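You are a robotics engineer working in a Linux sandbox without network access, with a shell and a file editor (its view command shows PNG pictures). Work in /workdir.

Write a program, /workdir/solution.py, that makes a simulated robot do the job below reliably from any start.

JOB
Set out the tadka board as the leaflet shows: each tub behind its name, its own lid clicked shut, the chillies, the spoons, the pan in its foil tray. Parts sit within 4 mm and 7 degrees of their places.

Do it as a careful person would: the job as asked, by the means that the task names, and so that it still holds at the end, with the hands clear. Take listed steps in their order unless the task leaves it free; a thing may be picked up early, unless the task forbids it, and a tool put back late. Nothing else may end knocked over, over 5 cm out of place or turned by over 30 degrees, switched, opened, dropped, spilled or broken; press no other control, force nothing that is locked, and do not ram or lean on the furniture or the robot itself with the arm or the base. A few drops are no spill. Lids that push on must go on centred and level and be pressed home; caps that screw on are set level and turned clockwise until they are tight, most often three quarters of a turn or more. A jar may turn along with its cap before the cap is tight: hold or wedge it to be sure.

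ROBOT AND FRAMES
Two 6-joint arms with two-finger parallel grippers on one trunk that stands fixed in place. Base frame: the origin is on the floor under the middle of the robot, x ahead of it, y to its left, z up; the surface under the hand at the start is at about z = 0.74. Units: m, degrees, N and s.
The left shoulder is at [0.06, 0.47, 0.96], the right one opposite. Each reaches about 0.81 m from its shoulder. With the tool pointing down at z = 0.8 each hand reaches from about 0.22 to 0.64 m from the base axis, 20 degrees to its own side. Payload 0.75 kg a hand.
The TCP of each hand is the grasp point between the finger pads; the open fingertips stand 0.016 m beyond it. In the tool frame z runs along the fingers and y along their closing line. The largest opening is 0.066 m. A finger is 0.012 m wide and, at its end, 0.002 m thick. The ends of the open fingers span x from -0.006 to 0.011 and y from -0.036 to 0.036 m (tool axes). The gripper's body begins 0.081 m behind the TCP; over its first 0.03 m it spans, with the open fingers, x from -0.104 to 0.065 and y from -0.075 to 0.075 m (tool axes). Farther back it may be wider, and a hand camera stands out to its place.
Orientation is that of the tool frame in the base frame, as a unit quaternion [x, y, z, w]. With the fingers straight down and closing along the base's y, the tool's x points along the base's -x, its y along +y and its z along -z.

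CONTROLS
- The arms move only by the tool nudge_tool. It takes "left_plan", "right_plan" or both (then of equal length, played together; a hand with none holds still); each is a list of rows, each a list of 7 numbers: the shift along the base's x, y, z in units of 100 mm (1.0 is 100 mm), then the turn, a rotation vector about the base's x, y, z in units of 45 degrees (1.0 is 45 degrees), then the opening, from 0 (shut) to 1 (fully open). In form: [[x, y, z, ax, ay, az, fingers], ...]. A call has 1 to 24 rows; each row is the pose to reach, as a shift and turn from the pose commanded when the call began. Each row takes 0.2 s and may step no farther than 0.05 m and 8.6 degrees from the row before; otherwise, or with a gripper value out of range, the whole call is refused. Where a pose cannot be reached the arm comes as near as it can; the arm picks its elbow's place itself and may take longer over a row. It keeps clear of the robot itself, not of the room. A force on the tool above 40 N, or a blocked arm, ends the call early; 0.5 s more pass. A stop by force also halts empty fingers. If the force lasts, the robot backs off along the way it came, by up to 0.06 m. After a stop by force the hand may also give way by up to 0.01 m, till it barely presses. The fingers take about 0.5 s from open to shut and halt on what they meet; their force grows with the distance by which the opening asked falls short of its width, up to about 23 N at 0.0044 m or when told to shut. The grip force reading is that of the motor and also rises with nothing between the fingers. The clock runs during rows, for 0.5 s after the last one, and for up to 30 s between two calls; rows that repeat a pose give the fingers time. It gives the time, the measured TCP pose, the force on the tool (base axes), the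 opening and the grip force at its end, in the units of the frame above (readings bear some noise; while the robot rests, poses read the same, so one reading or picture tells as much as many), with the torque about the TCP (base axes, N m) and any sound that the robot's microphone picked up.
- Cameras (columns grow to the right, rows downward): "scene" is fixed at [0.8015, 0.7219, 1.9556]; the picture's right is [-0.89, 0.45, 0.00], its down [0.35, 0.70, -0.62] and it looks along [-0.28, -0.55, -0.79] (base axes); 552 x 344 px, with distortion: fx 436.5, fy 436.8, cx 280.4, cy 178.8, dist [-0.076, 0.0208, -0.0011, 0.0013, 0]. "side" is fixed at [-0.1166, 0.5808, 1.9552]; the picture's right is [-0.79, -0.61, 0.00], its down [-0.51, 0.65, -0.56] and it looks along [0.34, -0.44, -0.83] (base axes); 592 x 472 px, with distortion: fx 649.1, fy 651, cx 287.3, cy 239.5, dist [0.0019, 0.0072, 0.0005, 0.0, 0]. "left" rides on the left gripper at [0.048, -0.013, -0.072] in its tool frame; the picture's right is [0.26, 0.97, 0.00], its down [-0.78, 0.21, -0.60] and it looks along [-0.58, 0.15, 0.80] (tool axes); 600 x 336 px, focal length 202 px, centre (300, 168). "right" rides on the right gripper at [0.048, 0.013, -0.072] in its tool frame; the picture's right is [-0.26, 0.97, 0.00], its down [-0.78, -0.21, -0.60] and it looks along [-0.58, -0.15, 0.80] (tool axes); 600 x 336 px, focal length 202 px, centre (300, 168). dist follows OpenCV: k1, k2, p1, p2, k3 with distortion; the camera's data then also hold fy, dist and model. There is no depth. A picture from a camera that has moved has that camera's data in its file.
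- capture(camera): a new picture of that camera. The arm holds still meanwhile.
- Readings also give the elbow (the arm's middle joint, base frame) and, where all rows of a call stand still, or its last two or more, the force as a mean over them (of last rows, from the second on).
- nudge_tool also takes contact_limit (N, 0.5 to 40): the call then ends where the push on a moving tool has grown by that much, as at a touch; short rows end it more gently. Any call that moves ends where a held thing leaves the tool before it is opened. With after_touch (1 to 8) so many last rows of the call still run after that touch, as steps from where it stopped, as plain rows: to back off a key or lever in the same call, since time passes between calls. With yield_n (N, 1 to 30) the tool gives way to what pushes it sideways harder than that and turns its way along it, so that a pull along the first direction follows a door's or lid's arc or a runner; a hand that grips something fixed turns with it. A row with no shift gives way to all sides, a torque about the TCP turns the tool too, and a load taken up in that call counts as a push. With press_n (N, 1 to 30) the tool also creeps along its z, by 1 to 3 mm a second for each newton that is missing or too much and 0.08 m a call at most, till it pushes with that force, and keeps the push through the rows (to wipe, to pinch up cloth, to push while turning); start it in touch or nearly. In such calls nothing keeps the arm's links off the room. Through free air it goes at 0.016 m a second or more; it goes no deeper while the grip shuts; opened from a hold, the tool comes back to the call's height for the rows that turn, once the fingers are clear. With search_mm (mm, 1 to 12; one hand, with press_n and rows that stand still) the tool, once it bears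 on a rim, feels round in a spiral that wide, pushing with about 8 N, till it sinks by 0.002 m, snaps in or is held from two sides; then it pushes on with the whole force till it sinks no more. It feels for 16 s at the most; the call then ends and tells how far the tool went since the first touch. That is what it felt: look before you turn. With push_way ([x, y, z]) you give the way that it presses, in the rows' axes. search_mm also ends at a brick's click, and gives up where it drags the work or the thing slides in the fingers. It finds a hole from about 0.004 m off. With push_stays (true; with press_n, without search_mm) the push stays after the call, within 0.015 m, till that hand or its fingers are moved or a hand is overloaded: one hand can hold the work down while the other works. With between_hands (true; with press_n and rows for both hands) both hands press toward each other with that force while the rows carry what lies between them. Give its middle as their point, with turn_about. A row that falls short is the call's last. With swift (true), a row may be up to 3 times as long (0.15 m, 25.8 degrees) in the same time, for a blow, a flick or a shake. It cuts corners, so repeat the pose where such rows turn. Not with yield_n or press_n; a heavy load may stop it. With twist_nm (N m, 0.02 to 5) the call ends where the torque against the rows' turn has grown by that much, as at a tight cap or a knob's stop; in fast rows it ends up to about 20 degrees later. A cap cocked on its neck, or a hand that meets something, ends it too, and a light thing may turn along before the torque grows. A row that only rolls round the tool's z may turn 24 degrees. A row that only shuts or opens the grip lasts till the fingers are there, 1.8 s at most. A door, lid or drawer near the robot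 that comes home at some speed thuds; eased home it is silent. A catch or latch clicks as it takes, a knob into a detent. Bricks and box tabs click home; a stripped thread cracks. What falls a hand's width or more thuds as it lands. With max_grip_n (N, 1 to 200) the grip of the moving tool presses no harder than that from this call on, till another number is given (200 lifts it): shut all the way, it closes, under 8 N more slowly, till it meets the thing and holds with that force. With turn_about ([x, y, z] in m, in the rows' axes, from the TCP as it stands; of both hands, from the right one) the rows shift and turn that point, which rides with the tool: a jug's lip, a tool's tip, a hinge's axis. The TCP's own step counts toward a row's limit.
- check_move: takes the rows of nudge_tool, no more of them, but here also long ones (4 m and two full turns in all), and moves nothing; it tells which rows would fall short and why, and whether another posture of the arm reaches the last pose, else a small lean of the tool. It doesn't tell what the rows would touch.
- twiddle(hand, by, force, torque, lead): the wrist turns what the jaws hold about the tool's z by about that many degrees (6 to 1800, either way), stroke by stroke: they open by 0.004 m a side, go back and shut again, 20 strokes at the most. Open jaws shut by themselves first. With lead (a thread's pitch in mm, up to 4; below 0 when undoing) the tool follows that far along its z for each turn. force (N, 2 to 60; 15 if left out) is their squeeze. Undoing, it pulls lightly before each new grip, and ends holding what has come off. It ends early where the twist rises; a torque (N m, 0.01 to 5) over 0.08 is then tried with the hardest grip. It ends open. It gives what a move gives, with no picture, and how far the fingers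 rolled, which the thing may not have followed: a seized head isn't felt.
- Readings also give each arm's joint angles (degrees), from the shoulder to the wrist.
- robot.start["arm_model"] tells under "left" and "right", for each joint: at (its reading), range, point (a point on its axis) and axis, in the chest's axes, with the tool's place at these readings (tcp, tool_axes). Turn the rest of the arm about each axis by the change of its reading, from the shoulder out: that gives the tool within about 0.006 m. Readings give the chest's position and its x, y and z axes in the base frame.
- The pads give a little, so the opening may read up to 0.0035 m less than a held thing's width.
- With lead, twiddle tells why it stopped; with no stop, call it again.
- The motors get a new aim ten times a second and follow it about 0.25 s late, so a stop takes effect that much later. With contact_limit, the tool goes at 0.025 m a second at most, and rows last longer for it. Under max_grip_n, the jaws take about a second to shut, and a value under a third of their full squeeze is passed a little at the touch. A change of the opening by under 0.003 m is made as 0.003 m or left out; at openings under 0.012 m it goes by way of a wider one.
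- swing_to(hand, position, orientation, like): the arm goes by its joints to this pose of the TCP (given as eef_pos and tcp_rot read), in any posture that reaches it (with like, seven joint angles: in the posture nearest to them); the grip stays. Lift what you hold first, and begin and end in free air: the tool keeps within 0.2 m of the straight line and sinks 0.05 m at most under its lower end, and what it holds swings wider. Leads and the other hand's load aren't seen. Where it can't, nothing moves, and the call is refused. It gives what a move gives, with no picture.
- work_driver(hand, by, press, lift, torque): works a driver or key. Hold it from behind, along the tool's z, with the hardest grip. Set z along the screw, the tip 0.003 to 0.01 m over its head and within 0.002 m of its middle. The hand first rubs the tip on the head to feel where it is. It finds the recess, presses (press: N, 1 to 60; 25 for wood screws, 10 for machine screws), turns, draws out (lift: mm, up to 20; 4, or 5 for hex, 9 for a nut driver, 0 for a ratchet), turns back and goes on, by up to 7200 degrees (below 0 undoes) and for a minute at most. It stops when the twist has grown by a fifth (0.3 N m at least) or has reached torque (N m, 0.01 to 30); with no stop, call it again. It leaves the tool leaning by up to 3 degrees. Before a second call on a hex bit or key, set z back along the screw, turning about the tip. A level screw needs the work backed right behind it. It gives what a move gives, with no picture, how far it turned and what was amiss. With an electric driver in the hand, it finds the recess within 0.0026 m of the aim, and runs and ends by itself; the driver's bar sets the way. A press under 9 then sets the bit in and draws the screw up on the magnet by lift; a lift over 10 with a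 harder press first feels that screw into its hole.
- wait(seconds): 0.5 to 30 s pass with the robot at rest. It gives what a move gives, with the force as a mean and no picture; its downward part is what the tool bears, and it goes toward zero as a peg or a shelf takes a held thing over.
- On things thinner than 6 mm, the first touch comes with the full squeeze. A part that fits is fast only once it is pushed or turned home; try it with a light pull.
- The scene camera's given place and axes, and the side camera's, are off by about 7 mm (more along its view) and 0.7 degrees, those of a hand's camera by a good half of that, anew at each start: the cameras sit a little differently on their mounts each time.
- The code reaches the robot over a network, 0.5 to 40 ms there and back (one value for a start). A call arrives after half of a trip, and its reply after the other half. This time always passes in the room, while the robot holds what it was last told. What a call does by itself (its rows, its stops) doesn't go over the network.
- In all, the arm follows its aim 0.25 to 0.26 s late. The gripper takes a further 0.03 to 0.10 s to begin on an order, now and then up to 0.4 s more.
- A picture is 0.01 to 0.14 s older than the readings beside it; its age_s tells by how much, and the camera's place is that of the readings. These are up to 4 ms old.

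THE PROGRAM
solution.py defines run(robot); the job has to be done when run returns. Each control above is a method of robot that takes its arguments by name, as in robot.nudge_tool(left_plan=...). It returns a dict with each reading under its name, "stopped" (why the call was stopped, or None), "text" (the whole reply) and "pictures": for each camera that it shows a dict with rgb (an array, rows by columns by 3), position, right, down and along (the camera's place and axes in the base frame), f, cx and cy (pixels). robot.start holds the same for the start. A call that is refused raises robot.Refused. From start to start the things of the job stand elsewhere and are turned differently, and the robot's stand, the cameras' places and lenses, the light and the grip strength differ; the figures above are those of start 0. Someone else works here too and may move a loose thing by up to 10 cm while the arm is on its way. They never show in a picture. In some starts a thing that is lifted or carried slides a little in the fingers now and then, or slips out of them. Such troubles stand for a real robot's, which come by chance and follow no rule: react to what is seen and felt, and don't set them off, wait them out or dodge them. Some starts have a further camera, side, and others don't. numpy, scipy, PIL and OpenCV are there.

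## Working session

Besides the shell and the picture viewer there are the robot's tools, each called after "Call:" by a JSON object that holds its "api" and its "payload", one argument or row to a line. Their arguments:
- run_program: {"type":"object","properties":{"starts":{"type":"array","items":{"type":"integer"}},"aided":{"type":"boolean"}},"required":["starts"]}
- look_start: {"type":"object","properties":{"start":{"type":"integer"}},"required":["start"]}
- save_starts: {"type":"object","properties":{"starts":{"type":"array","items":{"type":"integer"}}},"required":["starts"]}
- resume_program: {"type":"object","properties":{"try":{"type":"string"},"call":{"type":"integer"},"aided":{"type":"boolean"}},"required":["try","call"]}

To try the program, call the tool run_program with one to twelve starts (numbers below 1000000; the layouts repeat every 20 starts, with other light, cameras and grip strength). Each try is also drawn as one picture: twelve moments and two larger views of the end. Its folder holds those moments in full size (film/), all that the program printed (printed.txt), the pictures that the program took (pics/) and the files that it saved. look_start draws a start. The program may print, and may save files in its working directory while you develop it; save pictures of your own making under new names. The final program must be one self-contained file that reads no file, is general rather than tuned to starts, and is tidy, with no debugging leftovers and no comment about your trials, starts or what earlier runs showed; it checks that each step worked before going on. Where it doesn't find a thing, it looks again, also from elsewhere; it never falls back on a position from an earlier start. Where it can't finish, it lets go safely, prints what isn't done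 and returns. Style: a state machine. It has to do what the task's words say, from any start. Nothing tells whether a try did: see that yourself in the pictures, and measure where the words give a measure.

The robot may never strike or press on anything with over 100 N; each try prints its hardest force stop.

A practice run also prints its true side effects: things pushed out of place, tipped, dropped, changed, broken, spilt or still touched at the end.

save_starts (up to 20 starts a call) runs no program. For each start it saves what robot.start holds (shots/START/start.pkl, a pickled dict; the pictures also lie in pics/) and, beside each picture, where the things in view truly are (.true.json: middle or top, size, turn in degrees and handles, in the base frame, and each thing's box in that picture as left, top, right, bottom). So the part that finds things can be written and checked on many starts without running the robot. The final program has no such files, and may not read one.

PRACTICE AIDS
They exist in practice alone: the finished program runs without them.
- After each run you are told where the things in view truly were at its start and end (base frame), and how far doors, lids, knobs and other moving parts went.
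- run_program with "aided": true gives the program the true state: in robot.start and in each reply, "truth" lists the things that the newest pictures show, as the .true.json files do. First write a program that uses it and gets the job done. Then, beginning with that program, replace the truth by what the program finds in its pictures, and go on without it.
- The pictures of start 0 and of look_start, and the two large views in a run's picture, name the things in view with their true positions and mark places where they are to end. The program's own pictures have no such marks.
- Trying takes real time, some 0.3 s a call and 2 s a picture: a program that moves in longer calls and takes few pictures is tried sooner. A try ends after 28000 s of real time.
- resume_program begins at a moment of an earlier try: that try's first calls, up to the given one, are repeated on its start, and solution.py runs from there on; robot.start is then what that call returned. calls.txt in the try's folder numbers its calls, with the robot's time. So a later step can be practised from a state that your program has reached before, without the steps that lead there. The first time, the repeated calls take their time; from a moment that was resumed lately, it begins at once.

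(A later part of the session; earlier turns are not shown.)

```bash
cd /workdir/dev; cat > e1.py <<'E'
from ed import sub
s=open('../src/26_things.py').read()
a=s.index('        """It fits tightly: its far edge'); b=s.index('    def sits(self, board, strict):\n        """It can jam')
sub('26_',s[a:b],'''        """It fits tightly, so the held edge goes in first and is drawn to the wall."""
        near = unit(grip * (1, 1, 0))
        return ([(self.dipped(near, 8, -4, height), NO_PUSH) for height in (19, 8, 3)]
                + [(self.dipped(near, tilt, 0.5, height), 0.7 * near) for tilt, height in ((7, 3), (4, 3), (2, 1))])

''')
sub('26_','''    girth, gape, drop = 2.8 * MM, 24 * MM, 0.0
''','''    clamps = pinches((0, -65.3, 7), (0, 180)), pinches((-66.3, 0, 7), (90, -90))
    girth, gape, drop = 2.8 * MM, 24 * MM, 1 * MM
''')
sub('60_','''    CHECK = "see''','''    CLAMP = "right the foil tray by clamping its wall to the wall of its recess"
    CHECK = "see''')
sub('60_','''    def check(self):''','''    def clamp(self):
        foil, scene = self.part, self.scene
        self.tries[foil] += 1
        self.tries[State.CLAMP] += 1
        clamps = foil.clamps[self.tries[State.CLAMP] % 2]
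        tools = scene.board.place @ foil.goal @ np.array([clamp.tool for clamp in clamps])
        scores = np.array([ease(arm, tools, scene.board.gape, [TABLE_SOLID], scene.obstacles(foil))
                           for arm in self.arms]) * np.exp([-clamp.cost for clamp in clamps])
        if not scores.any():
            raise Setback("the fingers can't get at it")
        hand, best = np.unravel_index(scores.argmax(), scores.shape)
        arm = self.transfer.arm = self.arms[hand]
        self.take_turn(arm)
        self.travel(arm, backed(tools[best], STANDOFF))
        arm.set_opening(scene.board.gape)
        arm.move(backed(tools[best], 0.02), tools[best], stride=0.01, free=False)
        arm.settle(tools[best], 2.5 * MM, 1.5 * MM, tries=2)
        arm.set_opening(0.0, rows=4, max_grip_n=CLAMP_FORCE)
        self.let_go(arm, scene.board.gape)
        foil.place = scene.board.place @ foil.goal
        return State.CHECK

    def check(self):''')
sub('60_','MOST_TRIES = 9\n','CLAMP_FORCE = 9\nMOST_TRIES = 9\n')
sub('60_','''        if not part.sits(scene.board.place, strict=self.tries[part] < 3):
            return State.PLAN
''','''        if not part.sits(scene.board.place, strict=self.tries[part] < 3):
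            jammed = part.tight and part.miss(scene.board.place)[0] < 7 * MM and self.tries[part] < MOST_TRIES
            return State.CLAMP if jammed else State.PLAN
''')
E
python3 e1.py; cd ..; cat > exp/x2.py <<'E'
def _tr(s):
    for n,k,r in s.robot.log[::-1]:
        for t in r.get('truth') or []:
            if 'foil' in t['name']: return (apply(inverse(s.scene.board.place),t['centre'])[:3]/MM-[-73,-60,0]).round(1),t['tilt']
_N=[0]; _C=[0]; _ck=Job.check
def _check(s):
    global CLAMP_FORCE
    part=s.part; c,t=_tr(s); _log('  STATE',len(s.robot.log),c,t); s.tries[part]=0; s.tries[part,State.PLAN]=0
    if c[2]>2 and _C[0]<4 and norm(c[:2])<8:
        _C[0]+=1; CLAMP_FORCE=9 if _C[0]<3 else 12; _log('  side',(s.tries[State.CLAMP]+1)%2,CLAMP_FORCE); return State.CLAMP
    r=_ck(s); _log('  RESULT',_N[0],_C[0],r.name); _C[0]=0; _N[0]+=1; part.done=False
    return State.CHOOSE if _N[0]<6 else State.END
Job.check=_check
Job.open_parts=lambda s: [s.scene.foil] if s.tries[State.RECOVER]<8 and s.scene.foil.place is not None else []
Job.inspect=lambda s: State.END
Job.bring_board=lambda s: (s.tries.update({State.BRING_BOARD:9}),State.CHOOSE)[1]

def run(robot,_r=run):
    globals()['print']=lambda *a,**k: None
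    _r(robot)
E
python3 dev/build.py dev/trace.py exp/res.py exp/x2.py && python3 -c "import solution"
```

```text
(no output)
```

```bash
cd /workdir; ls runs | tail -5; wc -l src/*.py solution.py; cat exp/x2.py
```

```text
031_start41
032_start41
033_start41
034_start41
035_start41
   186 src/10_geometry.py
   356 src/20_vision.py
    72 src/24_gripper.py
    42 src/25_board.py
   360 src/26_things.py
   362 src/30_arm.py
    91 src/40_find.py
   140 src/45_scene.py
   142 src/50_plan.py
    82 src/55_drag.py
   469 src/60_job.py
  2445 solution.py
  4747 total
def _tr(s):
    for n,k,r in s.robot.log[::-1]:
        for t in r.get('truth') or []:
            if 'foil' in t['name']: return (apply(inverse(s.scene.board.place),t['centre'])[:3]/MM-[-73,-60,0]).round(1),t['tilt']
_N=[0]; _C=[0]; _ck=Job.check
def _check(s):
    global CLAMP_FORCE
    part=s.part; c,t=_tr(s); _log('  STATE',len(s.robot.log),c,t); s.tries[part]=0; s.tries[part,State.PLAN]=0
    if c[2]>2 and _C[0]<4 and norm(c[:2])<8:
        _C[0]+=1; CLAMP_FORCE=9 if _C[0]<3 else 12; _log('  side',(s.tries[State.CLAMP]+1)%2,CLAMP_FORCE); return State.CLAMP
    r=_ck(s); _log('  RESULT',_N[0],_C[0],r.name); _C[0]=0; _N[0]+=1; part.done=False
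    return State.CHOOSE if _N[0]<6 else State.END
Job.check=_check
Job.open_parts=lambda s: [s.scene.foil] if s.tries[State.RECOVER]<8 and s.scene.foil.place is not None else []
Job.inspect=lambda s: State.END
Job.bring_board=lambda s: (s.tries.update({State.BRING_BOARD:9}),State.CHOOSE)[1]

def run(robot,_r=run):
    globals()['print']=lambda *a,**k: None
    _r(robot)
```

```bash
cd /workdir; cat src/60_job.py
```

```text
# ----------------------------------------------------------------------------------------------
# The job, as a state machine.
# ----------------------------------------------------------------------------------------------
class State(enum.Enum):
    SURVEY = "look over the table, calibrate the arms and find the things"
    BRING_BOARD = "slide the board to where both hands reach it well"
    CHOOSE = "take up the next part of the leaflet"
    FIND = "look for a part that is not where it was thought to be"
    PLAN = "choose the hand, the grasp and the way"
    APPROACH = "go over the part and look at it from close by"
    GRASP = "take the part"
    CARRY = "bring it over its place"
    SET_DOWN = "lower it into its place and let go"
    PRESS = "press a lid till it clicks"
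    CLAMP = "right the foil tray by clamping its wall to the wall of its recess"
    CHECK = "see that the part sits where it should"
    INSPECT = "look the whole board over"
    RECOVER = "come to a safe stand after a setback"
    FINISH = "take the hands away and report"
    END = "nothing more"


# Places of the right tool (x, y, z, heading, lean) that between them show its half of the table.
LOOKOUTS = ((0.37, -0.11, 1.00, 20, 10), (0.43, -0.09, 0.94, 80, 15), (0.41, -0.15, 0.93, -20, 30),
            (0.47, -0.11, 0.93, 45, 25), (0.31, -0.33, 0.97, 0, 5), (0.42, -0.33, 0.96, 0, 15),
            (0.54, -0.33, 0.96, 0, 20), (0.51, -0.43, 0.96, 80, 15), (0.51, -0.27, 0.96, -70, 15),
            (0.55, -0.31, 0.96, 140, 5))
PARKED = (0.30, -0.40, 1.05, -20, 0)
PRESS_FORCES, PRESS_GAPE = (10, 16, 22, 28, 34), 20 * MM
NUDGES = np.array([(0, 0), (0, 1.2), (0, -1.2), (0, 2.4), (0, -2.4), (1.6, 0), (-1.6, 0), (0, 3.6), (0, -3.6)]) * MM
CLAMP_FORCE = 9
MOST_TRIES = 9


def mirrored(hand, x, y, z, heading, lean):
    side = -SIDES[hand]
    return pose((x, side * y, z), tool_rotation(side * heading * DEG, lean * DEG))


class Job:
    def __init__(self, robot):
        self.robot = robot
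        self.calibration = Calibration(robot.start)
        self.arms = [Arm(robot, hand, self.calibration) for hand in SIDES]
        self.scene = Scene(self.calibration)
        self.part = self.transfer = self.held = self.taken = None
        self.tries = collections.Counter()

    def run(self):
        state = State.SURVEY
        while state is not State.END:
            try:
                state = getattr(self, state.name.lower())()
            except (Setback, self.robot.Refused) as setback:
                print(f"Setback on trying to {state.value} ({self.part.name if self.part else 'board'}): {setback}")
                self.tries[State.RECOVER] += 1
                state = self.after_setback(state, setback)

    def after_setback(self, state, setback):
        if state is State.FINISH:
            return State.END
        if self.tries[State.RECOVER] > 60:
            return State.FINISH
        only_shifted = isinstance(setback, Slip) and self.held is not None and self.holds()
        return State.CARRY if only_shifted else State.RECOVER

    # Moving and looking -----------------------------------------------------------------------
    def way(self, arm, target):
        carried = [] if self.held is None else [self.part]
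        load = apply(self.held, self.part.load) if carried else ()
        solids = self.scene.supports() + self.scene.obstacles(*carried)
        return route(arm, arm.tool, target, solids, max(arm.width, arm.opening), load)

    def travel(self, arm, target):
        way = self.way(arm, target)
        if way is None:
            raise Setback("there is no clear way")
        arm.move(*way, stride=0.035 if self.held is None else 0.025)

    def park(self, *arms):
        for arm in arms:
            target = mirrored(arm.hand, *PARKED)
            if norm(arm.tool[:3, 3] - target[:3, 3]) > 0.03:
                self.travel(arm, target)

    def take_turn(self, arm):
        """Gives the table to this arm, with its fingers open."""
        self.park(*(other for other in self.arms if other is not arm))
        arm.opening = FULL_OPENING

    def look(self, arm):
        view = arm.view(arm.picture(), arm.q)
        self.scene.watch_board(view)
        return view

    def look_at(self, point, heading, distance=0.2, leans=(20, 35, 5)):
        """A view of the point from as near this heading as the nearer hand can have it: a list of one or none."""
        arm = min(self.arms, key=lambda arm: norm(point - shoulder(arm.hand))) if self.transfer is None else self.transfer.arm
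        self.take_turn(arm)
        for turn, lean in itertools.product((0, 20, -20, 40, -40, 60, -60), leans):
            tool = viewpoint(point, heading + turn * DEG, lean * DEG, distance)
            if slack(arm.joints(tool)) > 12 * DEG and self.way(arm, tool):
                self.travel(arm, tool)
                return [self.look(arm)]
        return []

    def overview(self):
        """For a part too large to be seen whole from where it is taken, two views from farther off."""
        point = apply(self.part.place, 0.02 * UP)
        outward = math.atan2(*(point - shoulder(self.transfer.arm.hand))[1::-1])
        return [view for side in (-1, 1) if self.part.large
                for view in self.look_at(point, outward + side * 45 * DEG, 0.19, (20, 30, 5))]

    def tour(self):
        """Views of the whole table, each time from somewhat other places."""
        self.tries[State.SURVEY] += 1
        offset = 0.03 * min(1, self.tries[State.SURVEY] - 1) * bearings(2.4 * self.tries[State.SURVEY])
        views = []
        for arm in sorted(self.arms, key=lambda arm: -norm(arm.tool[:3, 3] - mirrored(arm.hand, *PARKED)[:3, 3])):
            self.take_turn(arm)
            shots = []
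            for lookout in LOOKOUTS:
                tool = shifted(mirrored(arm.hand, *lookout), offset)
                while slack(arm.joints(tool)) < 10 * DEG and tool[0, 3] > 0.3:
                    tool = shifted(tool, 0.01 * unit((shoulder(arm.hand) - tool[:3, 3]) * (1, 1, 0)))
                if self.way(arm, tool):
                    self.travel(arm, tool)
                    shots.append((arm.picture(), arm.q))
            if self.tries[State.SURVEY] == 1:
                arm.calibrate_mount([picture for picture, _ in shots])
            for shot in shots:
                views.append(arm.view(*shot))
                self.scene.watch_board(views[-1])
        for view in views:
            view.camera = self.calibration.camera(view.hand, view.q)
        return views

    # Holding a part ---------------------------------------------------------------------------
    def holds(self):
        arm, part = self.transfer.arm, self.part
        least, most = max(0.4 * part.girth, part.girth - 6 * MM), min(part.gape - 4 * MM, part.girth + 9 * MM)
        return arm.grip > 0.6 and least < arm.width < most

    def way_in(self, nudge=(0.0, 0.0)):
        """The tool's poses and pushes on the held part's way into its target."""
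        if not self.holds():
            raise Setback("it has slipped out")
        target = self.scene.board.place @ shifted(self.transfer.target, (*nudge, 0))
        stages, pushes = zip(*self.part.way_in(apply(inverse(self.held), FINGERTIP)))
        return target @ np.array(stages) @ inverse(self.held), np.array(pushes) @ target[:3, :3].T

    def above(self, nudge=(0.0, 0.0)):
        return self.way_in(nudge)[0][0]

    def see_held(self, lifted=True):
        """Looks how the part lies in the fingers now."""
        arm, part = self.transfer.arm, self.part
        part.place = arm.tool @ self.held
        view = self.look(arm)
        if not part.seen_in_hand:
            return
        tool, tip = arm.tool, apply(arm.tool, FINGERTIP)
        axes = np.kron(np.eye(2), tool[:3, :3])
        slide = axes @ spread(np.array([1.2, 4, 1.2]) * DEG, np.array([3, 0.6, 3]) * MM) @ axes.T
        leeway = slide if lifted else spread(0.5 * DEG, np.array([2, 2, 0.5]) * MM)
        leeway[2, 2] += (np.ptp(part.swivels) * DEG / 15) ** 2
        fit = max((fit_outline([view], part.shape, spun(tool @ self.taken, turn * DEG, tip), leeway, tip, 20, tries=3)
                   for turn in ((0,) if lifted else part.swivels)), key=lambda fit: fit.merit)
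        if fit.share > 0.6 and fit.seen > 12:
            self.held = inverse(tool) @ fit.place
            if isinstance(part, Tub):
                turn = part.label_turn(fit.place, [view], [])
                if part.legible and abs(turn) < 25 * DEG:
                    self.held = self.held @ pose(rotation=rot_z(turn))

    def lower(self, nudge):
        """Lowers the part till it is in or stands on something; gives its height over its target."""
        arm = self.transfer.arm
        tools, pushes = self.way_in(nudge)
        sunk = 0.0
        for tool, push in zip(tools[1:], pushes[1:]):
            for _ in range(4):
                with contextlib.suppress(Slip):
                    arm.move(raised(tool, sunk), stride=0.007, free=False, push=push)
                    break
                sunk = 0.0
            if not self.holds():
                return 0.0
            over = arm.tool[2, 3] - tool[2, 3]
            if over > 8 * MM:
                break
            sunk = max(0.0, sunk - 0.7 * over)
        return arm.tool[2, 3] - tools[-1][2, 3] + self.part.drop

    def let_go(self, arm, gape):
        arm.set_opening(gape, rows=2)
        self.held = None
        self.calibration.loosen_board(0.5 * MM)
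        arm.move(backed(arm.tool, 0.015), backed(arm.tool, STANDOFF), stride=0.02)

    # The states -------------------------------------------------------------------------------
    def survey(self):
        views = self.tour()
        if self.scene.board.place is None:
            return State.SURVEY if self.tries[State.SURVEY] < 3 else State.FINISH
        self.scene.search_all(views)
        self.scene.fence_off()
        return State.CHOOSE

    def bring_board(self):
        self.tries[State.BRING_BOARD] += 1
        board, planner = self.scene.board, BoardPlanner(self.scene, self.arms)
        way = planner.way()
        grips = way and planner.grips(way)
        if not grips:
            self.tries[State.BRING_BOARD] = MOST_TRIES
            return State.CHOOSE
        grasps, way = grips
        self.take_turn(self.arms[0])
        for arm, grasp in zip(self.arms, grasps):
            arm.opening = FULL_OPENING
            self.travel(arm, backed(board.place @ grasp, STANDOFF))
            self.look(arm)
        if norm(twist_between(way[0], board.place)[3:]) > 8 * MM:
            return State.CHOOSE
        for arm, grasp in zip(self.arms, grasps):
            arm.set_opening(board.gape)
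            arm.move(board.place @ grasp, stride=0.015, free=False)
            if not arm.settle(board.place @ grasp, 2.5 * MM, 3 * MM, tries=1):
                raise Setback("the fingers did not get round its wall")
        for arm in self.arms:
            arm.set_opening(0.0, rows=2, max_grip_n=30)
            if arm.width < 3 * MM:
                raise Setback("the fingers missed its wall")
        grasps = [inverse(way[0]) @ arm.tool for arm in self.arms]
        move_together(self.arms, [np.array(way[1:]) @ grasp for grasp in grasps])
        for arm in self.arms:
            arm.relax()
        felt = blend(*(arm.tool @ inverse(grasp) for arm, grasp in zip(self.arms, grasps)), 0.5)
        self.calibration.loosen_board(8 * MM, felt)
        self.scene.board_moved(self.calibration.board)
        for arm in self.arms:
            arm.set_opening(board.gape, rows=2)
        for arm in self.arms:
            self.let_go(arm, board.gape)
            arm.set_opening(FULL_OPENING)
            self.look(arm)
        self.park(*self.arms[1:])
        self.look_at(board.place[:3, 3] + (0, 0.02, 0), -50 * DEG, 0.26)
        return State.CHOOSE

    def open_parts(self):
        """The parts of the leaflet's first unfinished step that can still be done."""
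        for step in self.scene.steps:
            parts = [part for part in step if not part.done and self.tries[part] < MOST_TRIES
                     and (part.base is None or part.base.done)]
            if parts:
                return parts
        return []

    def choose(self):
        self.transfer = self.part = None
        for thing in (*self.scene.parts, self.scene.holder):
            if thing.place is None and self.tries[thing, State.FIND] < 3:
                self.part = thing
                return State.FIND
        if self.tries[State.BRING_BOARD] < 5 and not any(part.done for part in self.scene.parts):
            return State.BRING_BOARD
        parts = self.open_parts()
        if not parts:
            return State.INSPECT
        self.part = min(parts, key=lambda part: self.tries[part, State.PLAN])
        if self.part.place is None:
            self.tries[self.part] = MOST_TRIES
            return State.CHOOSE
        return State.PLAN

    def find(self):
        thing = self.part
        self.tries[thing, State.FIND] += 1
        if thing.last_seen is not None:
            views, area = [], area_round(thing.last_seen, 0.15)
            for heading in (0, 70, -70):
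                views += self.look_at(thing.last_seen, heading * DEG, 0.27)
            self.scene.search(thing, views, area)
            thing.last_seen = None
        else:
            self.scene.search_all(self.tour())
        if thing.place is not None:
            self.tries[thing, State.FIND] = 0
        return State.CHOOSE

    def plan(self):
        self.tries[self.part, State.PLAN] += 1
        if self.tries[self.part] >= MOST_TRIES or self.tries[self.part, State.PLAN] > 3 * MOST_TRIES:
            self.tries[self.part] = MOST_TRIES
            return State.CHOOSE
        self.transfer = Planner(self.scene, self.arms, self.part).plan()
        if self.transfer is None:
            raise Setback("no grasp will do")
        return State.APPROACH

    def approach(self):
        arm, part, scene = self.transfer.arm, self.part, self.scene
        planned = part.place
        views = self.overview()
        self.take_turn(arm)
        self.travel(arm, backed(part.place @ self.transfer.grasp, STANDOFF))
        views.insert(0, self.look(arm))
        if not scene.refit(part, views):
            part.lose()
            return State.CHOOSE
        if not scene.check_neighbours(part, views[0]):
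            return State.CHOOSE
        change = twist_between(planned, part.place)
        as_planned = norm(change[3:]) < 8 * MM and norm(change[:3]) < 10 * DEG
        return State.GRASP if as_planned and freedom(arm, part.place @ self.transfer.grasp) else State.PLAN

    def grasp(self):
        arm, part, grasp = self.transfer.arm, self.part, self.transfer.grasp
        self.tries[part] += 1
        tool = part.place @ grasp
        arm.set_opening(part.gape)
        arm.move(backed(tool, 0.022), tool, stride=0.015, free=False)
        blocked = (inverse(tool) @ arm.tool)[2, 3] < -5 * MM
        if blocked or not (arm.settle(tool, 1.6 * MM, 2 * MM, 2) or arm.settle(tool, 3 * MM, 3.5 * MM, 1)):
            raise Setback("the fingers did not get round it")
        part.take(arm)
        if not self.holds():
            raise Setback("the fingers missed it")
        off = twist_between(np.eye(4), inverse(arm.tool) @ tool) * (0, 1, 0, 1, 0, 1)
        self.held = self.taken = twisted(inverse(grasp), off, np.zeros(3))
        if len(part.swivels) > 1:
            self.see_held(lifted=False)
            self.taken, part.place = self.held, arm.tool @ self.held
        self.transfer.origin = inverse(self.scene.board.place) @ part.place
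        arm.sounds.clear()
        arm.move(raised(tool, 0.02), stride=0.012, free=False)
        return State.CARRY

    def carry(self):
        self.travel(self.transfer.arm, raised(self.above(), 12 * MM))
        return State.SET_DOWN

    def set_down(self):
        arm, part = self.transfer.arm, self.part
        for nudge in NUDGES:
            for _ in range(3):
                self.see_held()
                above = self.above(nudge)
                near = norm(twist_between(arm.tool, above)[3:]) < 3 * MM
                arm.settle(above)
                if near:
                    break
            if self.lower(nudge) < 5.5 * MM:
                part.place = self.scene.board.place @ self.transfer.target
                self.let_go(arm, part.gape)
                return State.CHECK
            arm.move(above, stride=0.008, free=False)
        raise Setback("it does not go in")

    def press(self):
        arm, lid = self.transfer.arm, self.part
        self.tries[lid] += 1
        top = apply(lid.place, lid.HEIGHT * UP)
        outward = math.atan2(*(top - shoulder(arm.hand))[1::-1])
        turns, leans = np.radians(list(itertools.product((0, 20, -20), (0, 10, 20, 30, 40, 50)))).T
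        tools = np.array([pose(top, tool_rotation(outward + turn, lean)) @ pose(-FINGER_EDGES[1])
                          for turn, lean in zip(turns, leans)])
        scores = ease(arm, tools, PRESS_GAPE, [], self.scene.obstacles(lid, lid.base)) * np.exp(-turns ** 2 - leans)
        if not scores.any():
            raise Setback("the fingers can't get at it")
        tool = tools[scores.argmax()]
        arm.opening = PRESS_GAPE
        self.travel(arm, raised(tool, 0.02))
        arm.settle(raised(tool, 6 * MM), 1 * MM, 2 * MM)
        arm.move(raised(tool, -3 * MM), stride=0.006, free=False)
        for force in PRESS_FORCES:
            arm.push_down(tool, force)
            if arm.clicked():
                break
        arm.move(tool, raised(tool, 0.02), backed(tool, STANDOFF), stride=0.02, free=False)
        self.calibration.loosen_board(1 * MM)
        lid.place = raised(lid.place, -2 * MM * arm.clicked())
        return State.CHECK

    def clamp(self):
        foil, scene = self.part, self.scene
        self.tries[foil] += 1
        self.tries[State.CLAMP] += 1
        clamps = foil.clamps[self.tries[State.CLAMP] % 2]
        tools = scene.board.place @ foil.goal @ np.array([clamp.tool for clamp in clamps])
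        scores = np.array([ease(arm, tools, scene.board.gape, [TABLE_SOLID], scene.obstacles(foil))
                           for arm in self.arms]) * np.exp([-clamp.cost for clamp in clamps])
        if not scores.any():
            raise Setback("the fingers can't get at it")
        hand, best = np.unravel_index(scores.argmax(), scores.shape)
        arm = self.transfer.arm = self.arms[hand]
        self.take_turn(arm)
        self.travel(arm, backed(tools[best], STANDOFF))
        arm.set_opening(scene.board.gape)
        arm.move(backed(tools[best], 0.02), tools[best], stride=0.01, free=False)
        arm.settle(tools[best], 2.5 * MM, 1.5 * MM, tries=2)
        arm.set_opening(0.0, rows=4, max_grip_n=CLAMP_FORCE)
        self.let_go(arm, scene.board.gape)
        foil.place = scene.board.place @ foil.goal
        return State.CHECK

    def check(self):
        arm, part, scene = self.transfer.arm, self.part, self.scene
        arm.set_opening(FULL_OPENING)
        views = [self.look(arm)]
        views = self.overview() + views
        if not scene.refit(part, views):
            part.lose()
            return State.CHOOSE
        if isinstance(part, Tub) and not part.legible and scene.on_board(part.place):
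            scene.refit(part, views + self.look_at(part.centre, yaw_of(part.place) + math.pi / 2, 0.15, (30, 40, 20)))
        if not part.sits(scene.board.place, strict=self.tries[part] < 3):
            jammed = part.tight and part.miss(scene.board.place)[0] < 7 * MM and self.tries[part] < MOST_TRIES
            return State.CLAMP if jammed else State.PLAN
        if isinstance(part, Lid) and not arm.clicked():
            return State.PRESS if self.tries[part] < MOST_TRIES else State.CHOOSE
        part.done = True
        return State.CHOOSE

    def inspect(self):
        scene, board = self.scene, self.scene.board.place
        views = []
        for x, y in ((0.074, -0.03), (0.074, 0.06), (-0.073, -0.07), (-0.073, 0.07)):
            views += self.look_at(apply(board, (x, y, 0.02)), yaw_of(board) + math.pi / 2, 0.2, (30, 45, 15))
        for part in scene.parts:
            if part.done:
                scene.refit(part, views)
        return State.FINISH

    def recover(self):
        part, transfer = self.part, self.transfer
        self.tries[part] += 1
        for arm in self.arms:
            arm.limber_up()
        if self.held is not None:
            if self.holds() and transfer.target is not transfer.origin:
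                transfer.target = transfer.origin
                return State.CARRY
            if self.holds():
                self.lower(NUDGES[0])
            part.place, self.held = transfer.arm.tool @ self.held, None
            part.lose()
        for arm in self.arms:
            if arm.tool[2, 3] < 0.9:
                arm.relax()
                self.let_go(arm, min(FULL_OPENING, max(arm.opening, arm.width + 10 * MM)))
        return State.CHOOSE

    def finish(self):
        for arm in self.arms:
            arm.opening = FULL_OPENING
            self.park(arm)
        return State.END


def run(robot):
    job = Job(robot)
    job.run()
    missing = [part.name for step in job.scene.steps for part in step if not part.done]
    print("Not done: " + ", ".join(missing) if missing else "The tadka board is set out.")
```

Call:
{"api": "resume_program", "payload": {
  "try": "015_start41",
  "call": 215,
  "aided": true
}}

```text
start 41: the program ran to its end; ended at 683 s after 194 calls; force stops 0; side effects: td drip broken; picture: runs/036_start41/film.png
truly, at the start (base frame, m): tadka board middle [0.483, 0.03, 0.771], turned -87.0 degrees; ghee tub middle [0.607, -0.195, 0.773], turned -90.0 degrees; hing tub middle [0.527, -0.195, 0.773], turned -90.0 degrees; cumin tub middle [0.607, -0.355, 0.773], turned -90.0 degrees; mustard tub middle [0.527, -0.275, 0.773], turned -90.0 degrees; garlic tub middle [0.539, -0.364, 0.773], turned 158.0 degrees; turmeric tub middle [0.596, -0.288, 0.773], turned 118.0 degrees; large ghee spoon middle [0.609, 0.313, 0.818], turned -92.0 degrees; medium cumin spoon middle [0.61, 0.417, 0.811], turned -92.0 degrees; small hing spoon middle [0.606, 0.366, 0.806], turned -92.0 degrees; foil drip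 tray middle [0.505, 0.426, 0.762], turned -92.0 degrees; black tadka pan middle [0.377, 0.386, 0.77], turned -84.0 degrees; whole chilli middle [0.433, 0.294, 0.755], turned -101.0 degrees; whole chilli middle [0.485, 0.291, 0.755], turned -92.0 degrees; whole chilli middle [0.538, 0.289, 0.755], turned -83.0 degrees; yellow lid middle [0.367, -0.275, 0.755], turned 90.0 degrees
truly, at the end (base frame, m): tadka board middle [0.406, 0.006, 0.771], turned -90.0 degrees; ghee tub middle [0.607, -0.195, 0.773], turned -90.0 degrees; hing tub middle [0.527, -0.195, 0.773], turned -90.0 degrees; cumin tub middle [0.42, -0.031, 0.776], turned -95.0 degrees; mustard tub middle [0.527, -0.275, 0.773], turned -90.0 degrees; garlic tub middle [0.539, -0.364, 0.773], turned 157.0 degrees; turmeric tub middle [0.613, -0.263, 0.773], turned 119.0 degrees; large ghee spoon middle [0.609, 0.313, 0.818], turned -92.0 degrees; medium cumin spoon middle [0.61, 0.417, 0.811], turned -92.0 degrees; small hing spoon middle [0.605, 0.366, 0.806], turned -92.0 degrees; foil drip tray middle [0.35, 0.063, 0.766], turned 29.0 degrees; black tadka pan middle [0.377, 0.386, 0.77], turned -84.0 degrees; whole chilli middle [0.458, 0.038, 0.774], turned 0.0 degrees; whole chilli middle [0.485, 0.291, 0.755], turned -92.0 degrees; whole chilli middle [0.538, 0.289, 0.755], turned -83.0 degrees; yellow lid middle [0.367, -0.275, 0.755], turned 90.0 degrees
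```

```bash
cd /workdir/dev; ./lg.sh 036; cat ../runs/036_start41/calls.txt | sed -n 215,420p | cut -c1-150 | head -60
```

```text
  left head -15->-60 lean 10 off 0mm 45d cpu 1.1
  refit foil tray p3 ok 0.84/294 change r[-0. -0.  0.] s[-1.2  0.3  0.5] 
GRASP foil tray #6 t360
  nip 4.2/0.1 4.5/0.0 3.0/0.7 2.7/2.1 2.7/0.7 2.7/3.2
  w 2.7 g 3.6
  EVENT left stopped in row 1 (left hand): the held thing left the tool None
  lower [0. 0.] -> 1.4 r[ 0.1  0.1 -0.1] s[0.7 1.4 0.4] [1.8, 0.8, 0.6]
  STATE 39 [0.5 0.  6. ] 7
  side 1 9
CLAMP foil tray #38 t401
  STATE 46 [ 0.5 -1.   8. ] 9
  side 0 9
CLAMP foil tray #45 t418
  STATE 54 [0.5 0.  6. ] 7
  side 1 12
CLAMP foil tray #53 t436
  STATE 61 [-1.5 -0.9  5. ] 6
  side 0 12
CLAMP foil tray #60 t454
  STATE 69 [-1.5 -0.9  5. ] 6
  refit foil tray p8 ok 0.80/278 change r[-4.6 -3.3  0. ] s[ 0.1 -3.2  5.6] miss r[ 3.3 -4.6  0. ] s[3.2 0.1 5.6] 
  RESULT 0 4 CLAMP
  right head 16->60 lean 23 off 0mm 45d cpu 2.9
  refit foil tray p11 ok 0.88/233 change r[ 0.   0.5 -0. ] s[ 0.3 -0.3 -0.2] miss r[ 2.8 -4.6  0. ] s[3.5 0.4 5.4] 
GRASP foil tray #81 t499
  nip 3.9/1.9 4.2/0.4 3.3/3.6 3.3/0.4 2.7/2.5
  w 1.8 g 0.1
  !! Setback it has slipped out
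RECOVER foil tray #94 t514
  LOST foil tray
FIND foil tray #97 t517
  refit foil tray p14 ok 0.87/275 change r[ 0.1 -0.7  0. ] s[ 0.2 -2.   0.1] miss r[0.7 0.1 0. ] s[2.  0.1 0.1] 
  search foil tray [347.  74. 752.] tilt 1
  missing [] cpu 2
  left head -195->-60 lean 9 off 0mm 135d cpu 2.2
  refit foil tray p17 ok 0.87/254 change r[-0.1  0.4 -0. ] s[-0.2 -0.2 -0.6] miss r[ 0.3 -0.   0. ] s[ 2.2 -0.1 -0.4] 
GRASP foil tray #112 t552
  nip 3.9/3.8 4.2/5.9 3.9/5.4 2.7/30.1
  w 2.4 g 30.4
  lower [0. 0.] -> 3.7 r[-0.2 -0.3  0.6] s[ 1.9 -0.2  2.7] [-1.1, 4.0, 9.4]
  STATE 143 [ 13.8 -20.8   7. ] 8
  refit foil tray p22 ok 0.55/299 0.54/301 0.48/286 0.49/250 0.62/258 0.56/289 0.58/298 0.52/305 change r[-4.  -1.8 -0. ] s[ 3.9 -6.   9. ] miss r[ -3.8  -4.1 1
  RESULT 1 0 PLAN
  right head -29->60 lean 24 off 0mm 135d cpu 3.9
  refit foil tray p25 ok 0.59/241 0.54/241 0.53/234 0.55/232 0.64/224 0.64/206 0.52/264 0.55/247 change r[-2.4  6.7 -0. ] s[ -9.1 -12.6  -6. ] miss r[ -9.9   2.
  right head 16->60 lean 14 off 0mm 180d cpu 2.4
  refit foil tray p28 ok 0.57/226 0.56/227 0.52/246 0.56/219 0.63/265 0.53/211 0.50/279 0.51/274 change r[ 0.7 -0.  -0. ] s[0.6 1.3 1.7] miss r[ -9.    3.  135.
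GRASP foil tray #162 t636
  nip 1.8/30.2
  w 3.9 g 2.1
  trace lower Setback('it has slipped out')
  STATE 186 [13.9  4.2  0. ] 0
  refit foil tray p33 ok 0.65/237 0.65/237 0.65/237 0.63/163 0.44/235 0.54/263 0.73/152 0.63/184 change r[-2.2 -1.1 -0. ] s[ 2.3 -6.9 -4.9] miss r[ -3.5  -1.7 1
  RESULT 2 0 PLAN
  !! Setback no grasp will do
RECOVER foil tray #191 t668
  !! Setback no grasp will do
RECOVER foil tray #194 t684
  !! Setback no grasp will do
RECOVER foil tray #194 t684
  !! Setback no grasp will do
RECOVER foil tray #194 t684
  !! Setback no grasp will do
RECOVER foil tray #194 t684
  !! Setback no grasp will do
RECOVER foil tray #194 t684
  !! Setback no grasp will do
RECOVER foil tray #194 t684
real 373s
215 348.6 s capture
216 353.1 s nudge_tool
217 353.1 s capture
218 357.1 s nudge_tool
219 357.2 s capture
220 360.1 s nudge_tool
221 360.2 s capture
222 363.6 s nudge_tool
223 365.3 s nudge_tool
224 366.1 s nudge_tool
225 366.8 s nudge_tool
226 367.9 s nudge_tool
227 368.9 s nudge_tool
228 370.0 s nudge_tool
229 370.8 s nudge_tool
230 371.7 s nudge_tool
231 372.6 s nudge_tool
232 373.6 s nudge_tool
233 374.5 s nudge_tool
234 380.3 s nudge_tool
235 381.2 s nudge_tool
236 382.4 s nudge_tool
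237 383.5 s nudge_tool
238 389.0 s nudge_tool
239 389.0 s capture
240 389.9 s nudge_tool
241 390.6 s nudge_tool
242 391.4 s nudge_tool
243 392.1 s nudge_tool
244 392.1 s capture
245 393.0 s nudge_tool
246 394.1 s nudge_tool
247 395.6 s nudge_tool
248 396.3 s nudge_tool
249 397.1 s nudge_tool
250 398.2 s nudge_tool
251 399.0 s nudge_tool
252 400.1 s nudge_tool
253 401.4 s nudge_tool
254 404.4 s nudge_tool
255 405.4 s nudge_tool
256 407.3 s nudge_tool
257 408.3 s nudge_tool
258 414.4 s nudge_tool
259 416.2 s nudge_tool
260 417.5 s nudge_tool
261 421.5 s nudge_tool
262 424.4 s nudge_tool
263 426.4 s nudge_tool
264 427.1 s nudge_tool
265 427.9 s nudge_tool
266 434.0 s nudge_tool
267 435.1 s nudge_tool
268 436.5 s nudge_tool
269 440.5 s nudge_tool
270 443.2 s nudge_tool
271 445.1 s nudge_tool
272 445.9 s nudge_tool
273 452.0 s nudge_tool
274 453.2 s nudge_tool
```

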